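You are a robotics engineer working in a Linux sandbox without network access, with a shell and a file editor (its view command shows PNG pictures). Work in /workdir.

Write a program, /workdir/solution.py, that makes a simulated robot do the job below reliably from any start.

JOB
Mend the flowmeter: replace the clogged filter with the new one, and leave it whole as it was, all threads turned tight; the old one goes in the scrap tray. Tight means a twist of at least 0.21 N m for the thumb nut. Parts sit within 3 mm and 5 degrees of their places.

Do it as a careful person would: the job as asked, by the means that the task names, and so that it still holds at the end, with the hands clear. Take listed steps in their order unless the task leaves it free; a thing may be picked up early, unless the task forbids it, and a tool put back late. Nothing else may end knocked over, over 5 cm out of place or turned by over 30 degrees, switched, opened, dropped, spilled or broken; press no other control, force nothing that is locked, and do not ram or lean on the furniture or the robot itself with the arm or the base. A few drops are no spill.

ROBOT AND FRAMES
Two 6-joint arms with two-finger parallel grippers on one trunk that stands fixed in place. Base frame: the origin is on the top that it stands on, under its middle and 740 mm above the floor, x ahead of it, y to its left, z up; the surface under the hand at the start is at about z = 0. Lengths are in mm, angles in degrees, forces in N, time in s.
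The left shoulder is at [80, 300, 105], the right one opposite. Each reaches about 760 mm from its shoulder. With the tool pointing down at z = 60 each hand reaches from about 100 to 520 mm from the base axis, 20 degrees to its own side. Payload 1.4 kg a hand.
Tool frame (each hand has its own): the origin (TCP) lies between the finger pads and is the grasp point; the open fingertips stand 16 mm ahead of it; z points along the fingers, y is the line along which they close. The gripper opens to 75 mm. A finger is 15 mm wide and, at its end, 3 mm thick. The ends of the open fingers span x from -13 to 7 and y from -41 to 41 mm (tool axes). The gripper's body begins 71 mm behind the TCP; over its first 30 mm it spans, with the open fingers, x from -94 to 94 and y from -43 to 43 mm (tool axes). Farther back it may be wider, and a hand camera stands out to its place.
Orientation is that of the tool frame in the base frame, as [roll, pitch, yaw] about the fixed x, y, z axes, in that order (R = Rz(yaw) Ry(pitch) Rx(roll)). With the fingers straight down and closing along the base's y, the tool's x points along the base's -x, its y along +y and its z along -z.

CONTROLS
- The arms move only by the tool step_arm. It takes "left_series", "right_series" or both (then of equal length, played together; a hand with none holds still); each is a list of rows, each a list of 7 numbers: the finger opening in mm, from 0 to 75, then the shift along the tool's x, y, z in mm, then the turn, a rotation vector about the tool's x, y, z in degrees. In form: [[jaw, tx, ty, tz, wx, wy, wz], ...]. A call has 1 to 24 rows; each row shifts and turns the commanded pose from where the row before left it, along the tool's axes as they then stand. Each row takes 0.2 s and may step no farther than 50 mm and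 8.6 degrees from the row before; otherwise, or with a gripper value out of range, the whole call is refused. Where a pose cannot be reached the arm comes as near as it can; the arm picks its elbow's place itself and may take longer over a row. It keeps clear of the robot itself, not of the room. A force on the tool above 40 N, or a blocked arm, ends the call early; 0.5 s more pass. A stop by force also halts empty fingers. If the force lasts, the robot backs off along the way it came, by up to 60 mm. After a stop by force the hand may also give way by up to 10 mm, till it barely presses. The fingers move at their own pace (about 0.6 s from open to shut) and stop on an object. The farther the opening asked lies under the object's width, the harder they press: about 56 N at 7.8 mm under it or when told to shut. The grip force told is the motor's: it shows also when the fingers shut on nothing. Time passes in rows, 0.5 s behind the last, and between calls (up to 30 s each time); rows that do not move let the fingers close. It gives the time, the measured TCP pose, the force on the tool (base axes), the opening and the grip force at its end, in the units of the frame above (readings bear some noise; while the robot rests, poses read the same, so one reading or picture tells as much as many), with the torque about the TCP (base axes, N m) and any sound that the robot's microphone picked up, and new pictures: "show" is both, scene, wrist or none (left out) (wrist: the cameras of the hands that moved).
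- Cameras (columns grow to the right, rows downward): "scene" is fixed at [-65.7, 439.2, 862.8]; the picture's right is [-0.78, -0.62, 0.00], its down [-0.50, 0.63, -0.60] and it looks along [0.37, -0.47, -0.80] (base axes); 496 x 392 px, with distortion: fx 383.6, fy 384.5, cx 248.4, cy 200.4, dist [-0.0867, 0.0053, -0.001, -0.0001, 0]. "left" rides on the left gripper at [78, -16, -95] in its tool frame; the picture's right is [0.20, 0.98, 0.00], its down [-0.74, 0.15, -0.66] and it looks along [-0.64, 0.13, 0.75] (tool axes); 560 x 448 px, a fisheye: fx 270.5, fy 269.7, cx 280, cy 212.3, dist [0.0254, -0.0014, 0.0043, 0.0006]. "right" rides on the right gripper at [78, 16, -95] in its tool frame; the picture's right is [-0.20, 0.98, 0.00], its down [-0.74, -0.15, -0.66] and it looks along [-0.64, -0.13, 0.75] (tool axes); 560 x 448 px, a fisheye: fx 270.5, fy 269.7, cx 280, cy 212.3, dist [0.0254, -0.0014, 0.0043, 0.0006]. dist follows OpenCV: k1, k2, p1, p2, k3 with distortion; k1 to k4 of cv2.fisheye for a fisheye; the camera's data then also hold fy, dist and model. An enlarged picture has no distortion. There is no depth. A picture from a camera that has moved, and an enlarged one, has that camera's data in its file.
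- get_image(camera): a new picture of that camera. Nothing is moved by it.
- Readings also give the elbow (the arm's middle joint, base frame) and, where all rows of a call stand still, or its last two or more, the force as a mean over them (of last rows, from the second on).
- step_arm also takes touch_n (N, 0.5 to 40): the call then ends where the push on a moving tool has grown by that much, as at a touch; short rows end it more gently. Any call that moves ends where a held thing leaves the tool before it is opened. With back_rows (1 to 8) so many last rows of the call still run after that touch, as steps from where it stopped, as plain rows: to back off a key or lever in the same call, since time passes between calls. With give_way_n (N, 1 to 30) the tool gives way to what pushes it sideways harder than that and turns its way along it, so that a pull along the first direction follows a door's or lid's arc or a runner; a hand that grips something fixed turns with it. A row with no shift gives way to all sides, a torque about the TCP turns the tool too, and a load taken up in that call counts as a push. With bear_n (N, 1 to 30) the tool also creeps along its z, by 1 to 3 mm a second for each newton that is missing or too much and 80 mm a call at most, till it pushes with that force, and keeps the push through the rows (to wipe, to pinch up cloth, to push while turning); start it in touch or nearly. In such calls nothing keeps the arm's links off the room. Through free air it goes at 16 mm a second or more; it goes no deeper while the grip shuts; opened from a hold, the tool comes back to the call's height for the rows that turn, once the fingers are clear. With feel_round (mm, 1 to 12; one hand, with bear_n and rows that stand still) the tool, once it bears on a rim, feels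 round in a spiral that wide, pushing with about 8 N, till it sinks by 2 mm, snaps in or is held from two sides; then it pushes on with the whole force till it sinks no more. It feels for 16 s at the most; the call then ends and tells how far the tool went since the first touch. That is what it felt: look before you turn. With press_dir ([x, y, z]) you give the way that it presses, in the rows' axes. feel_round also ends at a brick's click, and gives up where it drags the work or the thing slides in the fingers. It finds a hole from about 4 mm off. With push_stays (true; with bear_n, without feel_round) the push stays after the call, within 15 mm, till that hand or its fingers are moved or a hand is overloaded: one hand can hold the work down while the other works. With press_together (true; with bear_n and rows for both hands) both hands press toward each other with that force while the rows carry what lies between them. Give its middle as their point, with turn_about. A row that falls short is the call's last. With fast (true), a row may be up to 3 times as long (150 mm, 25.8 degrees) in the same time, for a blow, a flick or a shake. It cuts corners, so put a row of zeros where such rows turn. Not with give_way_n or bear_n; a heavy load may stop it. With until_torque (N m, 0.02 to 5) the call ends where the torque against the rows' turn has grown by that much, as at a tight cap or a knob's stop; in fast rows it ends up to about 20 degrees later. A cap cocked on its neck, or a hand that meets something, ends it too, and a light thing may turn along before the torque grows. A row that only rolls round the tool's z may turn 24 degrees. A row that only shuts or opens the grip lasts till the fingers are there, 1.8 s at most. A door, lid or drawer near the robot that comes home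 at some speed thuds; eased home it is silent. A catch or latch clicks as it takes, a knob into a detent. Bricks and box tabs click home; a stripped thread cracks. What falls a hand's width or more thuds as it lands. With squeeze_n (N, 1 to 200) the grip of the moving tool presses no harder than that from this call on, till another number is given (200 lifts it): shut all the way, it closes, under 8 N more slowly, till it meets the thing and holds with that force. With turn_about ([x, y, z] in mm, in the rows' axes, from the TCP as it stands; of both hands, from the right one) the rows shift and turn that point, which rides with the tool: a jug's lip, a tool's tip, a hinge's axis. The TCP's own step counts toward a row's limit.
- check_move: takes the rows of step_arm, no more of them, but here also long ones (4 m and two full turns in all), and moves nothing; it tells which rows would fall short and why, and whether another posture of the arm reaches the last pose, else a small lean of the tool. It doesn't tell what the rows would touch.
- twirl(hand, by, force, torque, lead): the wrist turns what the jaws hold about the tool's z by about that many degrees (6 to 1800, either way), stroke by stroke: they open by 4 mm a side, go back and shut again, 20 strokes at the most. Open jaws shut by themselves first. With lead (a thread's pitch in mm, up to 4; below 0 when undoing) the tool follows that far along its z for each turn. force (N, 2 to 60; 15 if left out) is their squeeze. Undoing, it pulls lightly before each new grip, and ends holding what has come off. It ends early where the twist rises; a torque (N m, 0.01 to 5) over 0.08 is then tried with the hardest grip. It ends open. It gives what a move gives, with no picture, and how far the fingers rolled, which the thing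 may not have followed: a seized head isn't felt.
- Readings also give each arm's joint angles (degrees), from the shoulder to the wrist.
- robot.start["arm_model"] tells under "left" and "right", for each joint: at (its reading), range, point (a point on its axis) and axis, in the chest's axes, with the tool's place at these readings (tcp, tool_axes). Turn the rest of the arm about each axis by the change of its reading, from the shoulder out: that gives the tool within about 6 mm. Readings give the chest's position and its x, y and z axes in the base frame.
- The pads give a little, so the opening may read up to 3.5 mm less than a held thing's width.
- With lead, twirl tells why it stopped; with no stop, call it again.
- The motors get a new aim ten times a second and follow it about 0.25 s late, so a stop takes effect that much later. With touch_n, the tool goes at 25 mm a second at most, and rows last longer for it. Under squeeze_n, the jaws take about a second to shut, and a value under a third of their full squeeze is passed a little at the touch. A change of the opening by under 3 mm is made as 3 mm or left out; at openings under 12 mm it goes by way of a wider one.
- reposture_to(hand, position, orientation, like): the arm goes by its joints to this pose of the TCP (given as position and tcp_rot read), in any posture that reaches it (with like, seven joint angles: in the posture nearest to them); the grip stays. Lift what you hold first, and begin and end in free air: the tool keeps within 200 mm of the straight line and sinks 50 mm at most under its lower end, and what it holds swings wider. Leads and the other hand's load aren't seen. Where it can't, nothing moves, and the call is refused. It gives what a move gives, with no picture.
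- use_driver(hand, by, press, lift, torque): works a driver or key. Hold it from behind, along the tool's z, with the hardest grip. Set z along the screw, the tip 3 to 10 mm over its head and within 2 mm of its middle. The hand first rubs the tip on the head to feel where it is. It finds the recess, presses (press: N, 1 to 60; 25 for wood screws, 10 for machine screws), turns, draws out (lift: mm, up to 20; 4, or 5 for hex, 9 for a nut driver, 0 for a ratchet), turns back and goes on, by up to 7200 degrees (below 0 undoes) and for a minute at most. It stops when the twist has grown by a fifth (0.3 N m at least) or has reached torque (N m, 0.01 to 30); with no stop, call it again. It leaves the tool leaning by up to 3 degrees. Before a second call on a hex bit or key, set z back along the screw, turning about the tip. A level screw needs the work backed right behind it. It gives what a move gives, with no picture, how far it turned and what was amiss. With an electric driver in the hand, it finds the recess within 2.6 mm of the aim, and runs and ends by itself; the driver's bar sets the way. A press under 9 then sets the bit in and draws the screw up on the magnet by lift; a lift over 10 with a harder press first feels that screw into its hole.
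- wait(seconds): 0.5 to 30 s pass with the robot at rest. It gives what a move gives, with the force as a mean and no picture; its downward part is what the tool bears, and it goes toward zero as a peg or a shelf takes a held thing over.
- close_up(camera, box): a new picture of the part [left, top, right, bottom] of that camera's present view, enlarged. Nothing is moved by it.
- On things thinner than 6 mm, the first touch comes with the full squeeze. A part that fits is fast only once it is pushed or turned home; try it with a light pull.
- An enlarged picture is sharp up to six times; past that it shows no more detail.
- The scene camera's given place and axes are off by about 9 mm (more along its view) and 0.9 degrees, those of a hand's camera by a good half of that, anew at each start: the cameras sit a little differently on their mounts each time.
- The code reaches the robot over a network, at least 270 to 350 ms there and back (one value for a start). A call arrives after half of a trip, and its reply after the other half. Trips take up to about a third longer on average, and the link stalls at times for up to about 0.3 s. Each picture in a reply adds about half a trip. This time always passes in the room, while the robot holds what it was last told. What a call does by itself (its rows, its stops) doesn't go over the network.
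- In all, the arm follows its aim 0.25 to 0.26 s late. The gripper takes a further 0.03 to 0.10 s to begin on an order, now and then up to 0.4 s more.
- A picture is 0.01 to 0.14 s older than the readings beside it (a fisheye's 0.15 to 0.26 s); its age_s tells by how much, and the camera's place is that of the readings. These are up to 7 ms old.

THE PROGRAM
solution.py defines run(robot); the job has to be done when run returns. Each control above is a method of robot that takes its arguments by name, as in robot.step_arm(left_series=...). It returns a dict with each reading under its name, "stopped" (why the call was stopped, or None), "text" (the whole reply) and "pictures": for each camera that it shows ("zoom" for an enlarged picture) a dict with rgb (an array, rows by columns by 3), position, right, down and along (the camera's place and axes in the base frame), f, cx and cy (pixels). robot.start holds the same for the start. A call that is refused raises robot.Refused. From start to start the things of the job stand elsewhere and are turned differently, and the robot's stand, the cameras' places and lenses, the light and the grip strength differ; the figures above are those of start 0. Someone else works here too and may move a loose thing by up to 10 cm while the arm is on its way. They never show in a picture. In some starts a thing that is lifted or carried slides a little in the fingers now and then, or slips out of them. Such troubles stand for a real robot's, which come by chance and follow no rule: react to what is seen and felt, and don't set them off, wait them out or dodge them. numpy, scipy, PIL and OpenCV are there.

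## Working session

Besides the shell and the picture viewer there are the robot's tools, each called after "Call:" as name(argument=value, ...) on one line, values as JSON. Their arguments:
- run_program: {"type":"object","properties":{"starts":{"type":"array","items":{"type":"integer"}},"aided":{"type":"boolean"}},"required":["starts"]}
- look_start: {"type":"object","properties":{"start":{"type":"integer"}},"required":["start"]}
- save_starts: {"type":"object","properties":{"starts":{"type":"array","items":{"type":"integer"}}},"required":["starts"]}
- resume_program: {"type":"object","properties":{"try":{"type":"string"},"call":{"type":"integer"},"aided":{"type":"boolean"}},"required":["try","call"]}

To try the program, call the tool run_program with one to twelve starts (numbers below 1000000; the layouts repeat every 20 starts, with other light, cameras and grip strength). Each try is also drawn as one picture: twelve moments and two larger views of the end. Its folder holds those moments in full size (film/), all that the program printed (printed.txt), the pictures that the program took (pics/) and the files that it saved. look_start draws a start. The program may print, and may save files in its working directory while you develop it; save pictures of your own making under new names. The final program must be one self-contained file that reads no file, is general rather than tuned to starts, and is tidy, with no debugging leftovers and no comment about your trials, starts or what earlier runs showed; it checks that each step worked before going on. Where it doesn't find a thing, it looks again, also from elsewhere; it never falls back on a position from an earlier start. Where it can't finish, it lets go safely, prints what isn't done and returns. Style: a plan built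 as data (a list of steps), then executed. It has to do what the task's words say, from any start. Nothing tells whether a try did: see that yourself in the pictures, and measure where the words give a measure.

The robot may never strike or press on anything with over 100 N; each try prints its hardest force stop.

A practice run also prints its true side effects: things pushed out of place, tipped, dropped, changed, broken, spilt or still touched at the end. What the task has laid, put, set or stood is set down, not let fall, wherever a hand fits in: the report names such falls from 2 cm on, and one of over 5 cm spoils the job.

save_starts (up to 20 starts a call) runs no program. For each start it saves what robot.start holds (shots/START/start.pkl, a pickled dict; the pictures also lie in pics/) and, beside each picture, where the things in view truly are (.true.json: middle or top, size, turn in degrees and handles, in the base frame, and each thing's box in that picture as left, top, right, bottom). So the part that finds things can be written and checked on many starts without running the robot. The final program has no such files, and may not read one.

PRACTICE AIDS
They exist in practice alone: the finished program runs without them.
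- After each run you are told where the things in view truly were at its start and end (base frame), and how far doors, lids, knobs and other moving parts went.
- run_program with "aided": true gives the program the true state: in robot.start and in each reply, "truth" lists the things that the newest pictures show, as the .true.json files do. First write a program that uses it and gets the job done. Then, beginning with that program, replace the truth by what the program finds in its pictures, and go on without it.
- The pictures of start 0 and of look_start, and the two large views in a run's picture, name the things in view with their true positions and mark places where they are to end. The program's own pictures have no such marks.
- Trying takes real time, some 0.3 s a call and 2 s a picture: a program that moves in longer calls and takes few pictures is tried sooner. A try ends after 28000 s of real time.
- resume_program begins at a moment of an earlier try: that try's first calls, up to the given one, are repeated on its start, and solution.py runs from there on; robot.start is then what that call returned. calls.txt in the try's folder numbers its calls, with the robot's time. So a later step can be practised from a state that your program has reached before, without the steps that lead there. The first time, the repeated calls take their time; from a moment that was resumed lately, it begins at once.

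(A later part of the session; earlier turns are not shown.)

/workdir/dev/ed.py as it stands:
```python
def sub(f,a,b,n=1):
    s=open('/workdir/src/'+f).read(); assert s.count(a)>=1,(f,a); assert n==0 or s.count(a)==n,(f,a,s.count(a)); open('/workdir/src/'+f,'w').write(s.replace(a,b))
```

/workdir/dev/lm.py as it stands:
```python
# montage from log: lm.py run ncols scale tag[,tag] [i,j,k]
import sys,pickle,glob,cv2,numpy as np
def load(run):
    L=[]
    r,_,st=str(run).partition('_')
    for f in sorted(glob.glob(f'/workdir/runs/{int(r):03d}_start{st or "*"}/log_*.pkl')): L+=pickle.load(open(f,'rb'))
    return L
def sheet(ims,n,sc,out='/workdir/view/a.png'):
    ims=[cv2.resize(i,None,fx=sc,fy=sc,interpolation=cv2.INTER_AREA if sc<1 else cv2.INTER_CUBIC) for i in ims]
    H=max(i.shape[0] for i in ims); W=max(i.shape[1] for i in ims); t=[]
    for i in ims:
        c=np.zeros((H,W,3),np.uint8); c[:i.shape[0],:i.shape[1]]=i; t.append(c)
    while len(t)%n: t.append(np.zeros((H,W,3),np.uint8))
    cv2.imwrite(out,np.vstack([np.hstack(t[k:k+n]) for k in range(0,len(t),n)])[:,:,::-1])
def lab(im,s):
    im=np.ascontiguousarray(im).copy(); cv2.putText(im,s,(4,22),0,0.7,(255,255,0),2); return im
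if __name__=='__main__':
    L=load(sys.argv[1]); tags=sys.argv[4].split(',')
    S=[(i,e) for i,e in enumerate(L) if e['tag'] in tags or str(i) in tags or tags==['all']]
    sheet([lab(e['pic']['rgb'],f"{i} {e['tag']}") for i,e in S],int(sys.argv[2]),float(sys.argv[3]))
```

Call:
run_program(starts=[27,29,30], aided=true)

```text
start 27: the program ran to its end; ended at 1923 s after 1096 calls; force stops 0; side effects: none; picture: runs/029_start27/film.png
truly, at the start (base frame, mm): new filter middle [173.0, 243.0, 14.0], turned -163.0 degrees; flow straightener middle [360.0, 0.0, 91.0], turned -90.0 degrees; inlet nozzle middle [377.0, 0.0, 93.0], turned -90.0 degrees; thumb nut middle [428.0, 0.0, 70.0], turned -90.0 degrees; thumb nut middle [326.0, 59.0, 70.0], turned -90.0 degrees; thumb nut middle [326.0, -59.0, 70.0], turned -90.0 degrees; scrap top [322.0, -293.0, 4.0], turned -85.0 degrees; scrap tray middle [322.0, -293.0, 20.0], turned -85.0 degrees; leaflet middle [630.0, 101.0, 133.0], turned -72.0 degrees; calculator middle [690.0, -340.0, 10.0], turned -84.0 degrees; carton middle [680.0, 470.0, 40.0], turned -85.0 degrees; notebook middle [640.0, -530.0, 7.0], turned -104.0 degrees
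truly, at the end (base frame, mm): new filter middle [365.0, 288.0, 14.0], turned 113.0 degrees; flow straightener middle [335.0, 469.0, 17.0], turned 8.0 degrees; inlet nozzle middle [168.0, 63.0, 37.0], turned -59.0 degrees; thumb nut middle [273.0, 413.0, 8.0], turned 127.0 degrees; thumb nut middle [293.0, -1.0, 64.0], turned 119.0 degrees; thumb nut middle [395.0, -59.0, 64.0], turned -149.0 degrees; clogged filter middle [359.0, 1.0, 64.0], turned -90.0 degrees; scrap top [322.0, -293.0, 4.0], turned -85.0 degrees; scrap tray middle [322.0, -293.0, 20.0], turned -85.0 degrees; carton middle [680.0, 470.0, 40.0], turned -85.0 degrees
done t=922
thumb nut 1 ite)
                           ~~~~~~~~~~~~^^^^^^^^^^^
  File "/workdir/dev/w.py", line 41, in g
    try: r=f(self,*a,**k)
           ~^^^^^^^^^^^^^
  File "/workdir/dev/main.py", line 1305, in tip_over
    self.lift(part, heading, TIPPING_TILTS[bool(backward)], 20)
    ~~~~~~~~~^^^^^^^^^^^^^^^^^^^^^^^^^^^^^^^^^^^^^^^^^^^^^^^^^^
  File "/workdir/dev/main.py", line 1238, in lift
    raise Failed(f"the {part.name} is no longer where it was")
main.Failed: the thumb nut 1 is no longer where it was

new filter stood up err[1.8 0.6 0.9] yaw 203.0 tilt 0
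flow straightener stood up err[1.6 1.5 2.2] yaw 98.0 tilt 0

start 29: the program ran to its end; ended at 2145 s after 1348 calls; force stops 0; side effects: none; picture: runs/029_start29/film.png
truly, at the start (base frame, mm): new filter middle [215.0, 125.0, 14.0], turned 53.0 degrees; flow straightener middle [360.0, 0.0, 91.0], turned -90.0 degrees; inlet nozzle middle [377.0, 0.0, 93.0], turned -90.0 degrees; thumb nut middle [428.0, 0.0, 70.0], turned -90.0 degrees; thumb nut middle [326.0, 59.0, 70.0], turned -90.0 degrees; thumb nut middle [326.0, -59.0, 70.0], turned -90.0 degrees; scrap top [347.0, -224.0, 4.0], turned -97.0 degrees; scrap tray middle [347.0, -224.0, 20.0], turned -97.0 degrees; calculator middle [690.0, -340.0, 10.0], turned -84.0 degrees; carton middle [680.0, 470.0, 40.0], turned -85.0 degrees; leaflet middle [642.0, -33.0, 133.0], turned -93.0 degrees; notebook middle [640.0, -530.0, 7.0], turned -104.0 degrees
truly, at the end (base frame, mm): 
Trouble: the thumb nut 2 does not come off
Trouble: the flow straightener does not go down to its place
Trouble: the flow straightener does not go down to its place
done t=1278
thumb nut 1 ite)
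                           ~~~~~~~~~~~~^^^^^^^^^^^
  File "/workdir/dev/w.py", line 41, in g
    try: r=f(self,*a,**k)
           ~^^^^^^^^^^^^^
  File "/workdir/dev/main.py", line 1305, in tip_over
    self.lift(part, heading, TIPPING_TILTS[bool(backward)], 20)
    ~~~~~~~~~^^^^^^^^^^^^^^^^^^^^^^^^^^^^^^^^^^^^^^^^^^^^^^^^^^
  File "/workdir/dev/main.py", line 1238, in lift
    raise Failed(f"the {part.name} is no longer where it was")
main.Failed: the thumb nut 1 is no longer where it was

new filter stood up err[-5.6 -0.   1.3] yaw 203.0 tilt 0
flow straightener ip_over(part, site)
    ~~~~~~~~~~~~~^^^^^^^^^^^^
  File "/workdir/dev/w.py", line 41, in g
    try: r=f(self,*a,**k)
           ~^^^^^^^^^^^^^
  File "/workdir/dev/main.py", line 1305, in tip_over
    self.lift(part, heading, TIPPING_TILTS[bool(backward)], 20)
    ~~~~~~~~~^^^^^^^^^^^^^^^^^^^^^^^^^^^^^^^^^^^^^^^^^^^^^^^^^^
  File "/workdir/dev/main.py", line 1238, in lift
    raise Failed(f"the {part.name} is no longer where it was")
main.Failed: the flow straightener is no longer where it was

start 30: the program ran to its end; ended at 1141 s after 679 calls; force stops 0; side effects: none; picture: runs/029_start30/film.png
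truly, at the start (base frame, mm): new filter middle [264.0, 364.0, 14.0], turned 163.0 degrees; flow straightener middle [260.0, 150.0, 91.0], turned -90.0 degrees; inlet nozzle middle [277.0, 150.0, 93.0], turned -90.0 degrees; thumb nut middle [328.0, 150.0, 70.0], turned -90.0 degrees; thumb nut middle [226.0, 209.0, 70.0], turned -90.0 degrees; thumb nut middle [226.0, 91.0, 70.0], turned -90.0 degrees; scrap top [265.0, -160.0, 4.0], turned -92.0 degrees; notebook middle [540.0, -380.0, 7.0], turned -104.0 degrees; scrap tray middle [265.0, -160.0, 20.0], turned -92.0 degrees; leaflet middle [561.0, 113.0, 133.0], turned -96.0 degrees; calculator middle [590.0, -190.0, 10.0], turned -84.0 degrees; carton middle [580.0, 620.0, 40.0], turned -85.0 degrees
truly, at the end (base frame, mm): new filter middle [222.0, 423.0, 14.0], turned 166.0 degrees; flow straightener middle [160.0, -29.0, 17.0], turned -126.0 degrees; inlet nozzle middle [260.0, 532.0, 37.0], turned -2.0 degrees; thumb nut middle [411.0, 390.0, 8.0], turned -176.0 degrees; thumb nut middle [192.0, 150.0, 64.0], turned -36.0 degrees; thumb nut middle [293.0, 92.0, 64.0], turned 96.0 degrees; clogged filter middle [260.0, 151.0, 64.0], turned -89.0 degrees; scrap tray middle [265.0, -160.0, 20.0], turned -92.0 degrees; notebook middle [540.0, -380.0, 7.0], turned -104.0 degrees; carton middle [580.0, 620.0, 40.0], turned -85.0 degrees
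done t=883
thumb nut 1 ite)
                           ~~~~~~~~~~~~^^^^^^^^^^^
  File "/workdir/dev/w.py", line 41, in g
    try: r=f(self,*a,**k)
           ~^^^^^^^^^^^^^
  File "/workdir/dev/main.py", line 1305, in tip_over
    self.lift(part, heading, TIPPING_TILTS[bool(backward)], 20)
    ~~~~~~~~~^^^^^^^^^^^^^^^^^^^^^^^^^^^^^^^^^^^^^^^^^^^^^^^^^^
  File "/workdir/dev/main.py", line 1238, in lift
    raise Failed(f"the {part.name} is no longer where it was")
main.Failed: the thumb nut 1 is no longer where it was

new filter Traceback (most recent call last):
  File "solution.py", line 19, in extra
    job.locate(part); site=job.free_spot(part,95)
                           ~~~~~~~~~~~~~^^^^^^^^^
  File "/workdir/dev/w.py", line 41, in g
    try: r=f(self,*a,**k)
           ~^^^^^^^^^^^^^
  File "/workdir/dev/main.py", line 1179, in free_spot
    raise Failed(f"there is no free place for the {part.name}")
main.Failed: there is no free place for the new filter

flow straightener Traceback (most recent call last):
  File "solution.py", line 19, in extra
    job.locate(part); site=job.free_spot(part,95)
                           ~~~~~~~~~~~~~^^^^^^^^^
  File "/workdir/dev/w.py", line 41, in g
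    try: r=f(self,*a,**k)
           ~^^^^^^^^^^^^^
  File "/workdir/dev/main.py", line 1179, in free_spot
    raise Failed(f"there is no free place for the {part.name}")
main.Failed: there is no free place for the flow straightener
```

```bash
cd /workdir; ls runs/029_start27 | head -30; awk '/MARK \(10/{f=1} f' runs/029_start27/trace.txt | grep -v "travel\|allows" | cut -c1-190 | head -120
```

```text
calls.txt
film
film.png
fits.pkl
pics
printed.txt
shots.pkl
solution.py
state_0.pkl
state_1026.pkl
state_12.pkl
state_163.pkl
state_234.pkl
state_32.pkl
state_352.pkl
state_37.pkl
state_41.pkl
state_413.pkl
state_463.pkl
state_766.pkl
state_8.pkl
trace.txt
 921.8  == MARK (10, 'end') call 463 rt 769
 921.8  locate thumb nut 1
 921.8   use
 921.8   best right [-20]
 928.7   look_at_meter True #100 share 0.90 n 102 [ 0.3  0.9  0.1 -0.   0.   0. ]
 928.7   sight thumb nut 1 right True #101 share 0.91 n 160 P0 [35.8 59.1 56.3] -71.8 err[ 0.8 -0.9  0.2] yaw 153.0 tilt 0
 952.1  free_spot [-85. 415.   0.]
 952.1  take thumb nut 1
 952.1   use
 958.7   best left [  5.  -35.9  28. ]
 960.1   grip (40,) 40.0 0.0
 967.7   look_at_meter True #102 share 0.98 n 131 [ 1.   1.1  0.2 -0.   0.  -0. ]
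 967.7   sight thumb nut 1 left True #103 share 0.78 n 139 P0 [35.2 59.4 56.1] -71.8 err[ 0.2 -0.6 -0. ] yaw 153.0 tilt 0
 972.6   ease_down [35.2 59.4 62.6] off [-0.1  0.6  0.3]
 974.3   grip (0, 20) 27.0 20.4
 975.8   slide [35.2 59.4 73.6] off [-0.   0.  -0.5] F [-1.4, 1.0, -0.3]
 976.8   slide [35.2 59.4 75.6] off [ 0.3 -0.2  0.3] F [-1.4, 0.9, -1.3]
 976.8  put
 978.3   check_hold True #104 share 0.86 n 115 [36.6 58.3 69.3] lean 1.0 yaw -71.9 hold [ 0.8 -0.  22.6] err[-0.5 -0.6  0.2] yaw 153.0 tilt 1
 986.8   check_hold True #105 share 0.90 n 121 [-85.8 412.   18.5] lean 0.5 yaw -8.0 hold [ 0.9 -0.  22.5] err[2.2 2.  1.4] yaw 217.0 tilt 1
 990.8   ease_down [-86.  414.5  10.5] off [-0.3  0.4  0.3]
 992.2   slide [-86.  414.5   3.5] off [-0.   0.1  4.1] F [-0.1, -0.8, 4.0]
 993.3   slide [-86.  414.5   2.6] off [-0.1  0.3  5. ] F [0.1, -0.7, 5.8]
 994.4   slide [-86.  414.5   6.6] off [-0.1  0.4  1.2] F [-0.2, -0.4, 2.1]
 994.4   let_go thumb nut 1
 995.6    grip (40,) 40.0 0.1
 996.9  locate thumb nut 1
 996.9   use
 996.9   best left [0]
1000.9   sight thumb nut 1 left True #106 share 0.79 n 137 P0 [-85.4 414.8   1.7] -7.8 err[1.6 1.8 1.6] yaw 217.0 tilt 0
1039.6  locate thumb nut 1
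1039.6   use
1039.6   best left [20]
1046.2   sight thumb nut 1 left True #107 share 0.80 n 137 P0 [-85.4 414.8   1.9] -7.8 err[1.6 1.8 1.8] yaw 217.0 tilt 0
1046.2  tip_over thumb nut 1
1046.2   use
1048.0   grip (40,) 40.0 0.0
1054.8   sight thumb nut 1 left False #108 share 0.42 n 83 P180
1054.8   EXC tip_over Failed('the thumb nut 1 is no longer where it was')
1054.8  recover
1058.0   synchronise [-0.1 -0.3  0.1 -0.1 -0.  -0.1]
1059.3   grip (75,) 75.1 0.1
1059.3  locate new filter
1059.3   use
1059.3   best left [80]
1068.8   sight new filter left True #109 share 1.00 n 156 P0 [-186.3  244.2    0.5] 0.0 err[0.7 1.2 0.1] yaw -73.0 tilt 0
1082.7  free_spot [  5. 290.   0.]
1082.7  take new filter
1082.7   use
1082.7   best left [-35.   13.  -67.3]
1086.4   grip (60,) 59.9 0.1
1092.0   sight new filter left True #110 share 1.00 n 154 P0 [-186.   243.8    0.4] 0.0 err[ 1.   0.8 -0. ] yaw -73.0 tilt 0
1096.2   ease_down [-186.   243.8   10.9] off [ 0.6 -0.2  0.3]
1097.9   grip (0, 20) 47.0 16.4
1099.4   slide [-186.   243.8   21.9] off [-0.3  0.5 -3.8] F [1.3, -1.4, -0.8]
1100.4   slide [-186.   243.8   23.9] off [-0.8 -0.  -3.6] F [-1.1, -0.8, -0.8]
1100.4  put
1101.9   check_hold True #111 share 1.00 n 141 [-186.7  244.3   10.5] lean 0.4 yaw -0.1 hold [-4.3 -0.  24.1] err[1.3 1.2 0.1] yaw -74.0 tilt 0
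1111.3   check_hold True #112 share 1.00 n 139 [  2.8 292.6  21.7] lean 0.5 yaw -80.0 hold [-4.3  0.  24.2] err[0.8 1.5 0.3] yaw 207.0 tilt 0
1115.2   ease_down [  5.  290.1  14.1] off [-0.2  0.4  0.3]
1116.7   slide [  5.  290.1   7.1] off [-0.2  0.5  4.2] F [-1.4, 0.5, 2.7]
1117.7   slide [  5.  290.1   6.2] off [-0.3  0.6  5. ] F [0.3, 0.1, 3.6]
1118.8   slide [  5.  290.1  10.2] off [-0.3  0.7  1.3] F [0.3, 1.1, 1.1]
1118.8   let_go new filter
1120.2    grip (60,) 59.9 0.0
1121.7  locate new filter
1121.7   use
1121.7   best left [-20]
1128.0   sight new filter left True #113 share 0.95 n 233 P0 [  5.3 291.3   1. ] -80.5 err[2.3 1.3 0.6] yaw 206.0 tilt 0
1170.8  locate new filter
1170.8   use
1170.8   best left [-40]
1179.0   sight new filter left True #114 share 0.91 n 213 P0 [  4.9 290.1   1.3] -80.5 err[1.9 0.1 0.9] yaw 206.0 tilt 0
1179.0  tip_over new filter
1179.0   use
1180.8   grip (60,) 59.9 0.1
1190.4   sight new filter left True #115 share 0.83 n 203 P180 [  4.  290.9   2. ] 79.7 err[1.  0.9 1.3] yaw 206.0 tilt 0
1195.8   ease_down [  4.  290.9  12.5] off [-0.3  0.2 -1. ]
1197.7   grip (0, 20) 47.0 20.4
1199.2   slide [  4.  290.9  23.5] off [-0.8  0.9 -3.9] F [0.2, -0.5, -0.4]
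1200.5   slide [  4.  290.9  29.5] off [-1.2  0.8 -4.3] F [1.2, 0.2, -1.9]
1201.7   slide [  4.  290.9  35.5] off [ 0.   0.2 -0.6] F [0.8, -0.1, -1.8]
1201.7   put
1203.2    check_hold True #116 share 0.80 n 90 [  8.6 315.1  39.6] lean 92.7 yaw -108.4 hold [-18.8  -0.1  30.3] err[0.4 1.5 1.4] yaw 206.0 tilt 1
1211.0    check_hold True #117 share 0.84 n 96 [  5.7 290.2  20.8] lean 1.4 yaw 79.1 hold [-18.8  -0.1  30.9] err[ 1.1  1.9 -1.2] yaw 261.0 tilt 91
1215.9    ease_down [  4.4 286.9  29. ] off [-0.6 -0.3 -0.1]
1217.4    slide [  4.4 286.9  22. ] off [ 0.  -0.3  2.4] F [-0.2, 0.1, 1.8]
1218.4    slide [  4.4 286.9  19.3] off [ 0.1 -0.8  5.1] F [2.5, 1.4, 1.6]
1219.5    slide [  4.4 286.9  23.4] off [0.  0.1 1.2] F [-0.8, -0.9, -0.7]
1219.5    let_go new filter
1220.8     grip (60,) 59.9 0.2
1222.4  locate new filter
1222.4   use
1222.4   best left [20]
1228.2   sight new filter left True #118 share 0.75 n 99 P90 [  3.  286.4   2.1] -101.0 err[-0.  -0.6  2.1] yaw 260.0 tilt 90
1270.8  locate new filter
1270.8   use
1270.8   best left [60]
1278.3   sight new filter left True #119 share 0.88 n 116 P90 [  3.5 286.8   1.3] -100.3 err[ 0.5 -0.2  1.3] yaw 260.0 tilt 90
1278.3  tip_over new filter
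1278.3   use
1280.0   grip (60,) 59.9 0.0
1284.9   sight new filter left True #120 share 0.92 n 120 P90 [  3.1 288.2   0.8] 80.0 err[0.1 1.2 0.8] yaw 260.0 tilt 90
1290.5   ease_down [  3.1 288.2  20.8] off [ 0.5  0.3 -1. ]
1292.4   grip (0, 20) 46.7 20.3
1293.8   slide [  3.1 288.2  31.8] off [-0.7 -0.  -1.7] F [0.3, -0.5, -2.5]
1295.1   slide [  3.1 288.2  37.8] off [-0.4  1.  -2.4] F [-0.7, 0.8, -0.5]
1296.4   slide [  3.1 288.2  43.8] off [-0.2  0.  -1.6] F [0.0, 0.0, -1.2]
1296.4   put
1297.8    check_hold True #121 share 0.92 n 162 [  5.2 301.4  48.2] lean 92.1 yaw -98.4 hold [-12.    0.2  21.6] err[0.9 2.  0.7] yaw 258.0 tilt 89
1305.6    check_hold True #122 share 0.97 n 174 [  5.7 289.8  21.3] lean 1.2 yaw 79.5 hold [-11.6   0.   21.8] err[ 1.4  1.9 -1.2] yaw -44.0 tilt 179
1309.5    ease_down [  4.1 284.9  17.3] off [ 0.4 -0.1  1.3]
1311.0    slide [  4.1 284.9  10.3] off [ 0.6 -0.2  7.9] F [0.1, -0.4, 5.0]
1313.3    slide [  4.1 284.9  36.3] off [ 0.  -0.2 -1.8] F [0.1, 0.3, -0.8]
1314.7    check_hold True #123 share 0.98 n 177 [  5.3 289.8  21.7] lean 0.3 yaw 79.9 hold [-11.6  -0.   21.8] err[ 1.2  1.8 -0.7] yaw -44.0 tilt 179
1318.9    ease_down [  4.1 284.9  17.3] off [ 0.2 -0.2  1.5]
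1320.3    slide [  4.1 284.9  10.3] off [0.1 0.5 8. ] F [0.0, -1.4, 6.0]
1322.6    slide [  4.1 284.9  36.3] off [-0.1  0.1 -1.6] F [0.0, 0.4, -0.8]
1324.1    check_hold True #124 share 0.99 n 177 [  4.9 289.8  21.3] lean 0.6 yaw 79.8 hold [-11.5  -0.1  21.9] err[ 0.9  2.  -1.1] yaw -44.0 tilt 180
1328.3    ease_down [  3.5 285.9  17.3] off [-0.  -0.2  1.1]
```

```bash
cd /workdir; awk '$1>1328' runs/029_start27/trace.txt | grep -v "travel\|allows\|use$\|locate\|best\|grip (60" | cut -c1-170 | head -130; cat dev/v.py
```

```text
1328.3    ease_down [  3.5 285.9  17.3] off [-0.  -0.2  1.1]
1329.8    slide [  3.5 285.9  10.3] off [ 0.2 -0.1  7. ] F [0.5, -1.2, 4.7]
1330.8    slide [  3.5 285.9  16.3] off [ 0.2 -0.   1.5] F [0.2, 0.2, 0.4]
1330.8    let_go new filter
1340.6   sight new filter left True #125 share 0.85 n 200 P180 [  4.3 289.4   1.2] 81.2 err[1.3 1.4 0.5] yaw -43.0 tilt 180
1391.8   sight new filter left True #126 share 0.79 n 189 P180 [  4.5 288.4   1.2] 81.2 err[1.5 0.4 0.5] yaw -43.0 tilt 180
1391.8  == MARK (11, 'inverted new filter') call 766 rt 1113
1391.8  stand_up new filter
1406.8   free_spot [  5. 290.   0.]
1406.8   tip_over new filter
1416.1    sight new filter left True #127 share 0.76 n 186 P180 [  3.8 289.6   1.7] 79.7 err[0.8 1.6 1. ] yaw -43.0 tilt 180
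1420.4    ease_down [  3.8 289.6  12.2] off [ 0.5  0.6 -0.4]
1422.3    grip (0, 20) 46.7 20.6
1423.8    slide [  3.8 289.6  23.2] off [-1.7  1.8 -5.4] F [0.8, -0.9, -0.7]
1425.0    slide [  3.8 289.6  29.2] off [-1.4  1.6 -4.9] F [0.3, 0.2, -1.8]
1426.3    slide [  3.8 289.6  35.2] off [-0.   0.5 -0.6] F [-0.8, 0.0, -0.7]
1426.3    put
1427.8     check_hold True #128 share 0.78 n 89 [  8.  310.4  39. ] lean 91.9 yaw -103.8 hold [-15.9  -0.3  27.9] err[ 0.8 -1.2  1.2] yaw -43.0 tilt 180
1435.6     check_hold True #129 share 0.93 n 105 [  6.1 290.5  19.8] lean 1.4 yaw 79.5 hold [-17.   -0.2  29.4] err[1.7 2.  0.8] yaw 258.0 tilt 89
1439.6     ease_down [  4.1 286.9  26.6] off [-0.1 -0.5 -1. ]
1441.1     slide [  4.1 286.9  19.6] off [0.4 0.9 3.6] F [0.4, -0.1, 2.1]
1442.1     slide [  4.1 286.9  18.2] off [0.4 0.5 4.9] F [-0.1, 0.6, 3.3]
1443.2     slide [  4.1 286.9  22.1] off [0.4 0.8 1.4] F [0.5, -0.5, 0.9]
1443.2     let_go new filter
1452.3    sight new filter left True #130 share 0.86 n 113 P90 [  5.8 288.1   0.3] 78.3 err[1.8 1.1 0.3] yaw 260.0 tilt 90
1452.3   tip_over new filter
1460.1    sight new filter left True #131 share 0.90 n 117 P90 [  4.3 287.6   1. ] 79.9 err[0.3 0.6 1. ] yaw 260.0 tilt 90
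1464.6    ease_down [  4.3 287.6  21. ] off [-0.  -0.  -0.2]
1466.2    grip (0, 20) 47.0 16.7
1467.7    slide [  4.3 287.6  32. ] off [ 0.   0.2 -4.8] F [-0.3, -0.3, -0.8]
1469.0    slide [  4.3 287.6  38. ] off [-0.8  0.3 -4.9] F [1.0, -0.1, 0.5]
1470.3    slide [  4.3 287.6  44. ] off [ 0.5 -1.  -0.6] F [-2.0, 1.8, -0.5]
1470.3    put
1471.8     check_hold True #132 share 1.00 n 175 [  7.9 301.4  47.3] lean 89.4 yaw 85.9 hold [-11.3  -0.3  24. ] err[0.3 1.1 0.5] yaw 257.0 tilt 89
1479.6     check_hold True #133 share 0.99 n 167 [  5.4 291.3  21.6] lean 0.7 yaw 79.6 hold [-11.1  -0.2  23.9] err[1.3 2.1 1.2] yaw 202.0 tilt 1
1483.7     ease_down [  4.3 286.3  18.4] off [0.5 0.2 0.9]
1485.2     slide [  4.3 286.3  11.4] off [ 1.5 -0.2  3.6] F [0.6, 1.3, 3.4]
1486.2     slide [  4.3 286.3  10. ] off [1.1 0.2 5.3] F [-3.7, -1.5, 3.0]
1487.3     slide [  4.3 286.3  14.3] off [ 1.4 -0.2  1.6] F [0.1, -0.8, 0.3]
1487.3     let_go new filter
1497.2    sight new filter left True #134 share 0.90 n 212 P0 [  6.8 288.6   1.3] 79.9 err[1.8 0.6 0.9] yaw 203.0 tilt 0
1505.1   sight flow straightener left True #135 share 0.95 n 304 P0 [-100.7  180.5   -0.4] 22.9 err[ 0.3  0.5 -0.4] yaw 24.0 tilt 0
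1526.2  free_spot [-25. 470.   0.]
1526.2  take flow straightener
1534.1   sight flow straightener left True #136 share 0.95 n 325 P0 [-99.9 180.2  -0.6] 22.9 err[ 1.1  0.2 -0.6] yaw 24.0 tilt 0
1538.7   ease_down [-99.9 180.2   7.4] off [ 0.3 -0.7  0.5]
1540.9   grip (0, 20) 47.2 16.6
1542.4   slide [-99.9 180.2  18.4] off [-1.1  0.9 -4.6] F [-0.3, -0.3, -1.6]
1543.5   slide [-99.9 180.2  20.4] off [-0.4  0.2 -4.7] F [-0.1, -0.1, -0.5]
1543.5  put
1544.9   check_hold True #137 share 0.93 n 303 [-99.8 180.1   8.2] lean 0.4 yaw 22.9 hold [ 0.8  0.1 23.6] err[ 1.2  0.  -0.8] yaw 24.0 tilt 0
1553.9   check_hold True #138 share 0.87 n 283 [-26.  471.1  22.3] lean 0.9 yaw 85.3 hold [ 0.8  0.1 23.6] err[1.9 1.8 1.3] yaw 86.0 tilt 0
1561.0   ease_down [-25.6 469.6  11.6] off [-0.1 -0.2 -1.2]
1562.5   slide [-25.6 469.6   4.6] off [1.5 0.6 4.9] F [0.6, 0.5, 3.1]
1563.6   slide [-25.6 469.6   4.5] off [1.4 0.6 5.1] F [0.9, 0.0, 2.3]
1564.6   slide [-25.6 469.6   8.6] off [0.8 0.5 1.4] F [0.3, 0.3, -0.7]
1564.6   let_go flow straightener
1571.3   sight flow straightener left True #139 share 0.94 n 317 P0 [-23.7 470.1   2.2] 85.7 err[2.3 2.1 2.2] yaw 87.0 tilt 0
1619.3   sight flow straightener left True #140 share 0.94 n 311 P0 [-24.2 470.4   2. ] 85.7 err[1.8 2.4 2. ] yaw 87.0 tilt 0
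1619.3  tip_over flow straightener
1627.2   sight flow straightener left True #141 share 0.93 n 228 P180 [-24.5 469.7   5.9] 113.4 err[1.5 1.7 3.9] yaw 87.0 tilt 0
1633.7   ease_down [-24.5 469.7  13.9] off [-0.  -0.4 -1.3]
1635.5   grip (0, 20) 47.5 16.2
1637.0   slide [-24.5 469.7  24.9] off [-0.9  0.2 -3.1] F [1.0, -0.9, -0.6]
1638.3   slide [-24.5 469.7  30.9] off [-0.5 -0.2 -3.1] F [-0.5, 0.1, -0.8]
1639.5   slide [-24.5 469.7  36.9] off [-0.2 -0.6 -1.9] F [-0.7, 0.2, -1.1]
1639.5   put
1641.0    check_hold True #143 share 0.76 n 97 [-34.5 492.1  43.1] lean 88.2 yaw 138.7 hold [-21.5   0.   28.3] err[-0.1  2.   4.9] yaw 86.0 tilt 0
1647.9    check_hold True #144 share 0.73 n 91 [-26.1 474.6  22.3] lean 3.9 yaw 112.3 hold [-22.5  -0.1  26.2] err[-0.9  6.   2.3] yaw 110.0 tilt 87
1651.8    ease_down [-21.2 460.8  28.1] off [-0.2  0.   0. ]
1653.3    slide [-21.2 460.8  21.1] off [0.1 0.1 4.4] F [-0.2, -0.8, 2.8]
1654.3    slide [-21.2 460.8  20.5] off [0.1 0.  5. ] F [-0.5, 0.4, 2.1]
1655.4    slide [-21.2 460.8  24.5] off [0.2 0.  1.4] F [-0.4, 0.7, 0.0]
1655.4    let_go flow straightener
1664.2   sight flow straightener left True #145 share 0.70 n 94 P90 [-16.7 465.6   3.5] -69.3 err[ 2.3 -1.4  3.5] yaw 113.0 tilt 90
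1714.9   sight flow straightener left True #146 share 0.92 n 157 P90 [-16.4 468.    2.3] -66.8 err[2.6 1.  2.3] yaw 113.0 tilt 90
1714.9  tip_over flow straightener
1728.2   sight flow straightener left True #147 share 0.84 n 147 P90 [-18.9 472.4   2.5] 113.1 err[0.1 5.4 2.5] yaw 113.0 tilt 90
1732.7   ease_down [-18.9 472.4  22.5] off [-0.2  0.2  0.2]
1734.5   grip (0, 20) 45.9 20.6
1736.0   slide [-18.9 472.4  33.5] off [-0.5  0.6 -4.2] F [1.4, 0.6, -0.8]
1737.3   slide [-18.9 472.4  39.5] off [-1.   0.4 -6.1] F [0.7, -0.9, -1.2]
1738.8   slide [-18.9 472.4  45.5] off [-0.2  0.2 -2.2] F [0.9, -0.4, -0.9]
1738.8   put
1740.2    check_hold True #151 share 0.56 n 162 [-25.7 488.8  48.4] lean 90.6 yaw -60.8 hold [-14.2  -0.2  25.1] err[-1.   5.1  2.2] yaw 113.0 tilt 90
1747.5    check_hold True #155 share 0.44 n 125 [-26.  471.8  20.3] lean 0.9 yaw 113.3 hold [-13.9   0.   26. ] err[ 0.8  1.8 -2.7] yaw 128.0 tilt 179
1753.0    ease_down [-23.2 465.9  21.8] off [ 0.5  0.4 -0.9]
1754.5    slide [-23.2 465.9  14.8] off [0.5 1.1 1.7] F [0.1, 0.4, 0.8]
1755.7    slide [-23.2 465.9  11.5] off [0.4 1.4 4.5] F [-1.7, -0.7, 3.7]
1756.8    slide [-23.2 465.9  15. ] off [0.9 0.9 1.6] F [-0.5, 0.7, 0.0]
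1756.8    let_go flow straightener
1765.5   sight flow straightener left True #156 share 0.98 n 237 P180 [-23.3 471.6   1.7] 113.3 err[ 1.7  1.6 -0.3] yaw 128.0 tilt 180
1815.0   sight flow straightener left True #157 share 0.97 n 233 P180 [-23.4 471.7   1.9] 113.3 err[ 1.6  1.7 -0.1] yaw 128.0 tilt 180
1815.0  == MARK (11, 'inverted flow straightener') call 1026 rt 1424
1815.0  stand_up flow straightener
1834.0   free_spot [-25. 470.   0.]
1834.0   tip_over flow straightener
1843.0    sight flow straightener left True #158 share 0.72 n 171 P180 [-25.1 472.2   1.9] 113.4 err[-0.1  2.2 -0.1] yaw 128.0 tilt 180
1847.5    ease_down [-25.1 472.2   9.9] off [0.1 0.5 0.7]
1849.4    grip (0, 20) 45.9 20.4
1851.1    slide [-25.1 472.2  20.9] off [ 0.5  0.6 -3.5] F [3.5, 0.4, 0.2]
1852.4    slide [-25.1 472.2  26.9] off [-0.4  0.1 -5.3] F [0.4, -0.4, -0.1]
1853.7    slide [-25.1 472.2  32.9] off [ 0.   0.1 -2. ] F [0.3, 0.0, -1.6]
1853.7    put
1855.1     check_hold True #159 share 0.86 n 99 [-34.1 493.3  38.7] lean 88.1 yaw 137.7 hold [-20.1  -0.1  27.1] err[0.3 1.3 1.5] yaw 128.0 tilt 180
1863.0     check_hold True #160 share 0.82 n 93 [-24.7 472.2  20. ] lean 1.8 yaw 112.9 hold [-20.3  -0.1  27.5] err[ 1.   1.5 -0. ] yaw 113.0 tilt 93
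1868.0     ease_down [-21.6 462.2  27.1] off [-0.1  0.3 -1.4]
1869.5     slide [-21.6 462.2  20.1] off [-0.3  1.2  2.8] F [-1.1, -1.5, 1.3]
1870.6     slide [-21.6 462.2  17.9] off [0.1 0.5 4.8] F [0.6, 0.6, 2.2]
1871.6     slide [-21.6 462.2  21.7] off [ 0.2 -0.2  1.5] F [0.0, -1.4, 0.1]
1871.6     let_go flow straightener
1880.6    sight flow straightener left True #161 share 0.87 n 149 P90 [-24.5 471.1   2. ] 113.0 err[1.5 2.1 3. ] yaw 113.0 tilt 90
1880.6   tip_over flow straightener
1886.8    sight flow straightener left True #162 share 0.86 n 150 P90 [-25.  470.5   1.6] 112.7 err[1.  1.5 2.6] yaw 113.0 tilt 90
1891.6    ease_down [-25.  470.5  21.6] off [ 0.7 -0.2  0.4]
1893.7    grip (0, 20) 45.9 21.2
1895.1    slide [-25.  470.5  32.6] off [-1.4  0.1 -5.4] F [-0.2, 0.3, -0.7]
1896.4    slide [-25.  470.5  38.6] off [-1.2 -0.1 -5.6] F [-0.8, -0.4, -2.7]
1897.7    slide [-25.  470.5  44.6] off [-1.1  0.2 -0.7] F [0.7, 0.3, -1.3]
1897.7    put
1899.1     check_hold True #163 share 0.94 n 271 [-33.7 487.4  47.3] lean 88.9 yaw 97.2 hold [-13.8   0.4  27. ] err[0.2 1.9 1.6] yaw 113.0 tilt 90
1907.0     check_hold True #164 share 0.90 n 249 [-26.1 476.4  22.2] lean 3.8 yaw 113.3 hold [-14.2   0.2  25.7] err[0.7 2.3 2.1] yaw 98.0 tilt 4
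1911.0     ease_down [-23.2 466.   22. ] off [0.2 0.2 0.5]
1912.5     slide [-23.2 466.   15. ] off [0.5 0.6 5.2] F [0.2, 3.7, 1.3]
1913.6     slide [-23.2 466.   19.2] off [0.2 0.8 1. ] F [-0.5, -2.5, -0.4]
1913.6     let_go flow straightener
1922.5    sight flow straightener left True #165 share 0.94 n 318 P0 [-23.4 470.5   2.2] 113.6 err[1.6 1.5 2.2] yaw 98.0 tilt 0
# viewing helpers: python3 dev/v.py shots RUN ncols scale tags | fits RUN ncols scale i,j,k
import sys,pickle,glob; sys.path.insert(0,'/workdir/dev')
from main import *
from lm import sheet,lab
np.set_printoptions(precision=2,suppress=True,linewidth=200)
Block.shaded=False; Block.__getattr__=lambda s,n: s.faces[:,2]<0.9 if n=='walls' else object.__getattribute__(s,n)
def rundir(run):
    r,_,st=str(run).partition('_'); return sorted(glob.glob(f'/workdir/runs/{int(r):03d}_start{st or "*"}'))[0]
def pic(d):
    p=Picture.__new__(Picture); p.__dict__.update(d); p.rgb=(cv2.imdecode(p.rgb,1) if p.rgb.ndim<3 else p.rgb).astype(np.float32); return p
def shots(run): return [{**e,'pic':pic(e['pic'])} for e in pickle.load(open(rundir(run)+'/shots.pkl','rb'))]
def fits(run): return pickle.load(open(rundir(run)+'/fits.pkl','rb'))
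def P16(u): return tuple(int(round(x*16)) for x in u)
def overlay(p,solids,pose,others,im=None):
    im=np.ascontiguousarray(p.rgb.astype(np.uint8)) if im is None else im
    o=Outline(p,solids,pose,others)
    if len(o.points)>1:
        e,seen=o.errors(2.5); good=seen&(abs(e)<np.sqrt(max(p.focal[0]/270,1)))
        for u,s,g in zip(o.pixels,seen,good): cv2.circle(im,P16(u),20,(0,255,0) if g else (255,0,0) if s else (255,0,255),-1,cv2.LINE_AA,4)
    return im
def ring(p,view,r,z,at=(0,0),im=None,col=(255,0,0),n=48):
    im=np.ascontiguousarray(p.rgb.astype(np.uint8)) if im is None else im
    for u in p.project(apply(view,[[*(np.array(at)+polar(r,a)),z] for a in np.linspace(0,360,n,endpoint=False)])): cv2.circle(im,P16(u),12,col,-1,cv2.LINE_AA,4)
    return im
if __name__=='__main__':
    what,run,n,sc,tags=sys.argv[1:6]; tags=tags.split(',')
    if what=='shots': sheet([lab(e['pic'].rgb.astype(np.uint8),f"{i} {e['tag']}") for i,e in enumerate(shots(run)) if e['tag'] in tags or str(i) in tags or tags==['all']],int(n),float(sc))
    else: sheet([lab(overlay(pic(e['pic']),e['solids'],e['fit'].pose,e['others']),"%d %s %.2f"%(i,e['who'],e['fit'].share)) for i,e in enumerate(fits(run)) if str(i) in tags or e['who'] in tags],int(n),float(sc))
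```

```bash
cd /workdir; grep -n "MARK\|EXC" runs/029_start29/trace.txt | cut -c1-150 | head -40; awk '/MARK \(9/{f=1} /MARK \(10/{f=0} f' runs/029_start29/trace.txt | grep -v "allows\|use$\|locate\|grip (60" | cut -c1-170 | head -60
```

```text
1:   0.0  == MARK (0, 'raise the hands') call 0 rt 0
6:  13.8  == MARK (1, 'find the flowmeter') call 8 rt 7
10:  15.3  == MARK (2, 'calibrate the nearer arm') call 12 rt 12
25:  52.3  == MARK (3, 'find the new filter') call 33 rt 36
29:  60.0  == MARK (4, 'find the scrap tray') call 38 rt 41
57: 132.2  == MARK (5, 'take off thumb nut 1') call 77 rt 125
118: 386.6  == MARK (6, 'take off thumb nut 2') call 192 rt 342
157: 537.7   EXC take Failed('the thumb nut 2 does not come off')
211: 626.5  == MARK (7, 'take off thumb nut 3') call 317 rt 538
261: 794.0  == MARK (8, 'take off the inlet nozzle') call 390 rt 691
318: 874.7  == MARK (9, 'take off the flow straightener') call 452 rt 767
366: 984.6   EXC put Failed('the flow straightener does not go down to its place')
434:1132.3   EXC put Failed('the flow straightener does not go down to its place')
532:1278.3  == MARK (10, 'end') call 743 rt 1241
585:1394.3   EXC tip_over Failed('the thumb nut 1 is no longer where it was')
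711:1696.8  == MARK (11, 'inverted new filter') call 1048 rt 1542
890:2109.8  == MARK (11, 'inverted flow straightener') call 1323 rt 1861
902:2140.7    EXC tip_over Failed('the flow straightener is no longer where it was')
903:2140.7   EXC stand_up Failed('the flow straightener is no longer where it was')
 874.7  == MARK (9, 'take off the flow straightener') call 452 rt 767
 884.2  travel right [-160.9 -495.7  167.7] off [ 2.4 -2.   0.8] lag [-0.1 -0.5 -0.   0.1 -0.2  0.1]
 884.2  free_spot [-10. 205.   0.]
 884.2   best right [40]
 892.2   travel right [  0.   0. 138.] off [-0.4 -3.1  4.3] lag [ 0.1  0.1 -0.4  0.3 -0.3 -0.1]
 893.6   look_at_meter True #211 share 1.00 n 119 [-0.  -0.6 -0.3  0.1  0.  -0.1]
 893.6   sight flow straightener right True #212 share 0.91 n 290 P0 [ 0.9  0.5 73.3] 0.0 err[-0.1  0.5 -0.7] yaw 0.0 tilt 0
 893.6  lies_at thumb nut 1
 893.6   look_at_meter True #213 share 1.00 n 120 [-0.  -0.2 -0.1  0.  -0.  -0. ]
 893.6   sight thumb nut 1 right True #214 share 0.98 n 90 P0 [33.2 58.4 57.1] 13.2 err[-0.8 -1.6  1. ] yaw -12.0 tilt 0
 893.6  lies_at thumb nut 2
 893.6   look_at_meter True #215 share 1.00 n 120 [-0.  -0.1 -0.   0.  -0.   0. ]
 893.6   sight thumb nut 2 right True #216 share 0.87 n 104 P0 [-68.4  -1.7  56.1] -85.9 err[ 0.6 -0.7 -0. ] yaw 248.0 tilt 0
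 893.6  lies_at thumb nut 3
 893.6   look_at_meter True #217 share 1.00 n 120 [-0. -0. -0.  0. -0.  0.]
 893.6   sight thumb nut 3 right True #218 share 0.86 n 96 P0 [ 36.3 -59.2  55.9] -82.0 err[ 0.3 -0.2 -0.2] yaw 46.0 tilt 0
 893.6  take flow straightener
 893.6   best right [35.  46.9 37. ]
 903.5   travel right [  0.9   0.5 124.3] off [-0.1  0.5 -0.5] lag [ 0.2 -0.2 -0.  -0.1  0.2  0.2]
 904.9   look_at_meter True #219 share 1.00 n 117 [-0.   0.3  0.7 -0.   0.1 -0. ]
 904.9   sight flow straightener right True #220 share 0.91 n 314 P0 [ 1.1 -0.  74. ] 0.0 err[ 0.1 -0.  -0. ] yaw 0.0 tilt 0
 909.7   ease_down [ 1.1 -0.  82. ] off [-0.7  0.3  0. ]
 911.7   grip (0, 20) 46.4 16.9
 913.1   slide [ 1.1 -0.  93. ] off [-0.9 -1.5 -4.5] F [0.2, 0.1, -2.1]
 914.3   slide [ 1.1 -0.  99.7] off [-1.4 -1.  -5.6] F [-1.2, -1.0, -2.0]
 914.3  put
 915.7   check_hold True #221 share 0.88 n 265 [ 0.  -1.1 87.5] lean 0.6 yaw 0.1 hold [ 5.1  0.  21.5] err[ 0.1 -1.   0.5] yaw 0.0 tilt 1
 921.5   travel right [-10.2 204.8  23.6] off [-1.7 -0.3  8.6] lag [ 0.1  0.2 -0.8 -0.   0.1  0. ]
 922.9   check_hold True #222 share 0.81 n 245 [-11.5 204.9  25.8] lean 0.8 yaw -9.9 hold [ 5.1  0.  21.5] err[-0.6  0.7 -0.2] yaw -10.0 tilt 1
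 931.3   ease_down [-10.1 204.8  10.6] off [ 2.8  7.1 15.2]
 933.1   slide [-10.1 204.8   3.6] off [ 2.6  7.3 20.7] F [-3.1, -0.9, 13.6]
 937.3   slide [-10.1 204.8  29.6] off [1.4 1.8 1.8] F [-0.4, -1.1, -1.0]
 938.7   check_hold True #223 share 0.78 n 197 [ -9.4 206.2  25.5] lean 2.7 yaw -10.2 hold [ 5.7 -0.  20.4] err[ 0.2 -0.3  0.5] yaw -9.0 tilt 3
 946.7   ease_down [ -9.5 205.3  10. ] off [ 3.4  7.2 14.6]
 948.5   slide [ -9.5 205.3   3. ] off [ 3.2  7.7 20.4] F [-2.7, -3.7, 12.1]
 953.0   slide [ -9.5 205.3  29. ] off [1.4 1.4 3. ] F [1.0, 3.5, 0.0]
 954.4   check_hold True #224 share 0.81 n 103 [ -9.1 205.8  26.2] lean 2.7 yaw -10.2 hold [ 5.9 -0.2 19.4] err[-0.4  0.3  0.2] yaw -8.0 tilt 3
 962.6   ease_down [ -8.3 206.4   9.5] off [ 3.2  7.8 15. ]
 964.6   slide [ -8.3 206.4   2.5] off [ 3.4  8.1 20.5] F [-3.5, -5.7, 10.9]
 969.0   slide [ -8.3 206.4  28.5] off [2.  0.2 2.1] F [-2.0, -3.0, -1.6]
 970.4   check_hold True #225 share 0.89 n 134 [ -8.2 205.5  25.8] lean 2.6 yaw -8.8 hold [ 6.2 -0.2 18.3] err[ 0.4 -1.  -0.2] yaw -7.0 tilt 3
 978.2   ease_down [ -9.6 205.5   9. ] off [ 3.3  7.1 15.5]
 980.2   slide [ -9.6 205.5   2. ] off [ 3.7  7.4 21. ] F [-1.6, -1.2, 12.7]
 984.6   slide [ -9.6 205.5  28. ] off [2.9 2.  1.8] F [0.0, 0.4, -1.0]
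 984.6   EXC put Failed('the flow straightener does not go down to its place')
 984.6  recover
 984.6   put
 986.0    check_hold True #226 share 0.94 n 143 [ -8.4 206.   25.2] lean 2.2 yaw -11.8 hold [ 6.5 -0.3 17.4] err[-0.9 -0.6  0.2] yaw -10.0 tilt 3
 992.1    travel right [ 2.6  1.8 99.6] off [-1.   0.7 -0.2] lag [ 0.1 -0.4 -0.1 -0.4 -0.1 -0.2]
 993.5    look_at_meter True #227 share 0.93 n 152 [0.1 1.  0.6 0.  0.1 0. ]
 993.5    check_hold True #228 share 0.88 n 133 [-0.8  1.3 94.1] lean 1.0 yaw -0.4 hold [ 6.8 -0.2 17.3] err[ 0.4 -0.5  0.1] yaw 2.0 tilt 1
1000.7    ease_down [ 2.8  2.  86.7] off [-0.5 -0.8 -0.6]
1002.1    slide [ 2.8  2.  79.7] off [2.3 1.  3.9] F [-0.4, -0.7, 0.5]
1003.3    slide [ 2.8  2.  76.6] off [4.  2.5 6.7] F [0.8, 1.4, 1.8]
1005.5    slide [  2.8   2.  105.7] off [ 0.2 -0.8 -2.7] F [-0.7, -0.4, -1.9]
1006.9    look_at_meter True #229 share 0.94 n 145 [ 0.   0.   0.2 -0.   0.  -0. ]
1006.9    check_hold True #230 share 0.93 n 140 [ 1.3 -0.7 98.1] lean 0.4 yaw -0.0 hold [ 6.7 -0.2 17.3] err[-0.6  0.3  0.1] yaw 2.0 tilt 0
1011.5    ease_down [ 2.8  2.  86.7] off [-0.  -0.2 -0.5]
1012.9    slide [ 2.8  2.  79.7] off [ 0.3 -0.2  2.7] F [-0.6, -0.1, 0.5]
1014.1    slide [ 2.8  2.  75.4] off [ 0.  -0.5  3.2] F [-2.1, -2.6, 0.3]
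```

```bash
cd /workdir; awk '/MARK \(6/{f=1} /MARK \(7/{f=0} f' runs/029_start29/trace.txt | grep -v "allows\|use$\|locate\|grip (60" | cut -c1-170 | head -60
```

```text
 386.6  == MARK (6, 'take off thumb nut 2') call 192 rt 342
 386.6   best right [-20]
 392.3   travel right [-34.   58.9 107.8] off [ 0.5 -0.   7.1] lag [ 0.2 -1.1  2.3 -1.6  0.3 -0. ]
 393.7   look_at_meter True #163 share 0.90 n 266 [ 0.1  0.2  0.6  0.   0.1 -0. ]
 393.7   sight thumb nut 2 right True #164 share 0.87 n 153 P0 [-34.2  58.8  62.5] -0.0 err[-0.2 -0.2  0.4] yaw 0.0 tilt 0
 393.7  take_stance thumb nut 2
 393.7   best right [  5.   65.4 170.4]
 396.8   grip (38,) 37.2 0.0
 400.4   travel right [-34.   58.9 101. ] off [-0.8  1.1  0.5] lag [-0.  -0.6  1.9 -1.   0.1 -0.2]
 401.8   look_at_meter True #165 share 0.87 n 229 [ 0.1 -1.  -0.8 -0.1 -0.1  0.1]
 406.8   ease_down [-34.   58.9  69. ] off [-0.1  0.1 -0.6]
 406.8  spin thumb nut 2
 497.1   !! step_arm stopped in row 7 (right hand): the held thing left the tool; the commanded pose is now the measured one ["right joints allow a turn about the tool's 
 497.1   swing_back thumb nut 2
 498.4    slide [-34.   58.9  76.5] off [ 2.  -1.2  0.8] F [2.2, 3.7, 1.7]
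 499.4    grip (36,) 35.3 0.1
 511.2  let_go thumb nut 2
 512.4   grip (40,) 39.5 0.1
 513.6   best right [0]
 517.1   travel right [-34.   58.9 115.8] off [-0.6 -0.6  4.4] lag [-0.1  0.4 -0.4  0.3 -0.9  0.2]
 518.5   look_at_meter True #166 share 0.89 n 216 [-0.4  1.  -0.1 -0.1 -0.  -0. ]
 518.5   sight thumb nut 2 right True #167 share 0.87 n 151 P0 [-33.5  58.4  69.8] -0.0 err[ 0.5 -0.6  0.7] yaw 209.0 tilt 0
 518.5  stand_up thumb nut 2
 518.5  take thumb nut 2
 518.5   best right [15.  85.3 -0.4]
 522.6   grip (40,) 39.5 0.1
 526.1   travel right [-33.5  58.4 102.6] off [ 2.4 -0.7 -3.7] lag [-0.   0.2 -0.3  0.2 -1.1  0.2]
 527.5   look_at_meter True #168 share 0.77 n 149 [-0.6  0.1 -0.1  0.1  0.   0.1]
 527.5   sight thumb nut 2 right True #169 share 0.88 n 157 P0 [-33.8  58.5  69.8] -0.0 err[ 0.2 -0.5  0.7] yaw 209.0 tilt 0
 533.0   ease_down [-33.8  58.5  76.3] off [-0.6  0.4 -0.6]
 535.0   grip (0, 20) 27.0 16.7
 536.5   slide [-33.8  58.5  87.3] off [ -0.3  -0.6 -10.6] F [0.8, 0.1, -6.3]
 537.7   slide [-33.8  58.5  76.3] off [-0.7 -0.  -0.4] F [2.4, 3.6, 0.3]
 537.7   EXC take Failed('the thumb nut 2 does not come off')
 537.7  recover
 538.9   grip (39.0,) 38.8 0.0
 541.4   synchronise [ 0.2  0.3 -0.1  0.2 -0.2  0.1]
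 542.6   grip (75,) 74.9 0.1
 542.6   best right [40]
 544.7   travel right [-33.8  58.5 115.6] off [-1.3  0.5  0. ] lag [ 0.2  0.4 -0.1  0.2  0.   0. ]
 546.1   look_at_meter True #170 share 0.82 n 132 [ 0.4  0.2  0.4  0.1 -0.1  0. ]
 546.1   sight thumb nut 2 right True #171 share 0.86 n 152 P0 [-34.4  59.3  69.6] -0.0 err[-0.4  0.3  0.5] yaw 208.0 tilt 0
 546.1  take_stance thumb nut 2
 546.1   best right [  5.   70.3 170.3]
 549.5   grip (38,) 37.6 0.1
 552.6   travel right [-34.   58.9 108.1] off [-1.6 -1.1 -5.9] lag [ 0.1  0.  -0.4  0.2  0.3 -0. ]
 554.0   look_at_meter True #172 share 0.86 n 197 [ 0.3 -0.5  0.3 -0.1 -0.   0. ]
 559.0   ease_down [-34.   58.9  76.1] off [ 0.1 -0.3 -0.8]
 559.0  spin thumb nut 2
 578.2  let_go thumb nut 2
 579.2   grip (40,) 39.9 0.1
 580.6   best right [20]
 583.4   travel right [-34.   58.9 115.8] off [-0.3 -0.9 -1.9] lag [-0.2 -0.4  0.  -0.2 -0.2 -0.2]
 584.9   look_at_meter True #173 share 0.85 n 165 [-0.5  0.8 -0.  -0.  -0.  -0. ]
 584.9   sight thumb nut 2 right True #174 share 0.86 n 152 P0 [-33.5  58.9  69.9] -0.0 err[ 0.5 -0.1 -0.2] yaw -31.0 tilt 0
 584.9  stand_up thumb nut 2
 584.9  take thumb nut 2
 584.9   best right [15.  85.3 -0.5]
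 589.1   grip (40,) 39.9 0.1
 590.8   travel right [-33.5  58.9 102.7] off [ 1.  -0.1  0.8] lag [-0.1 -0.5  0.3 -0.3 -0.2 -0.2]
```

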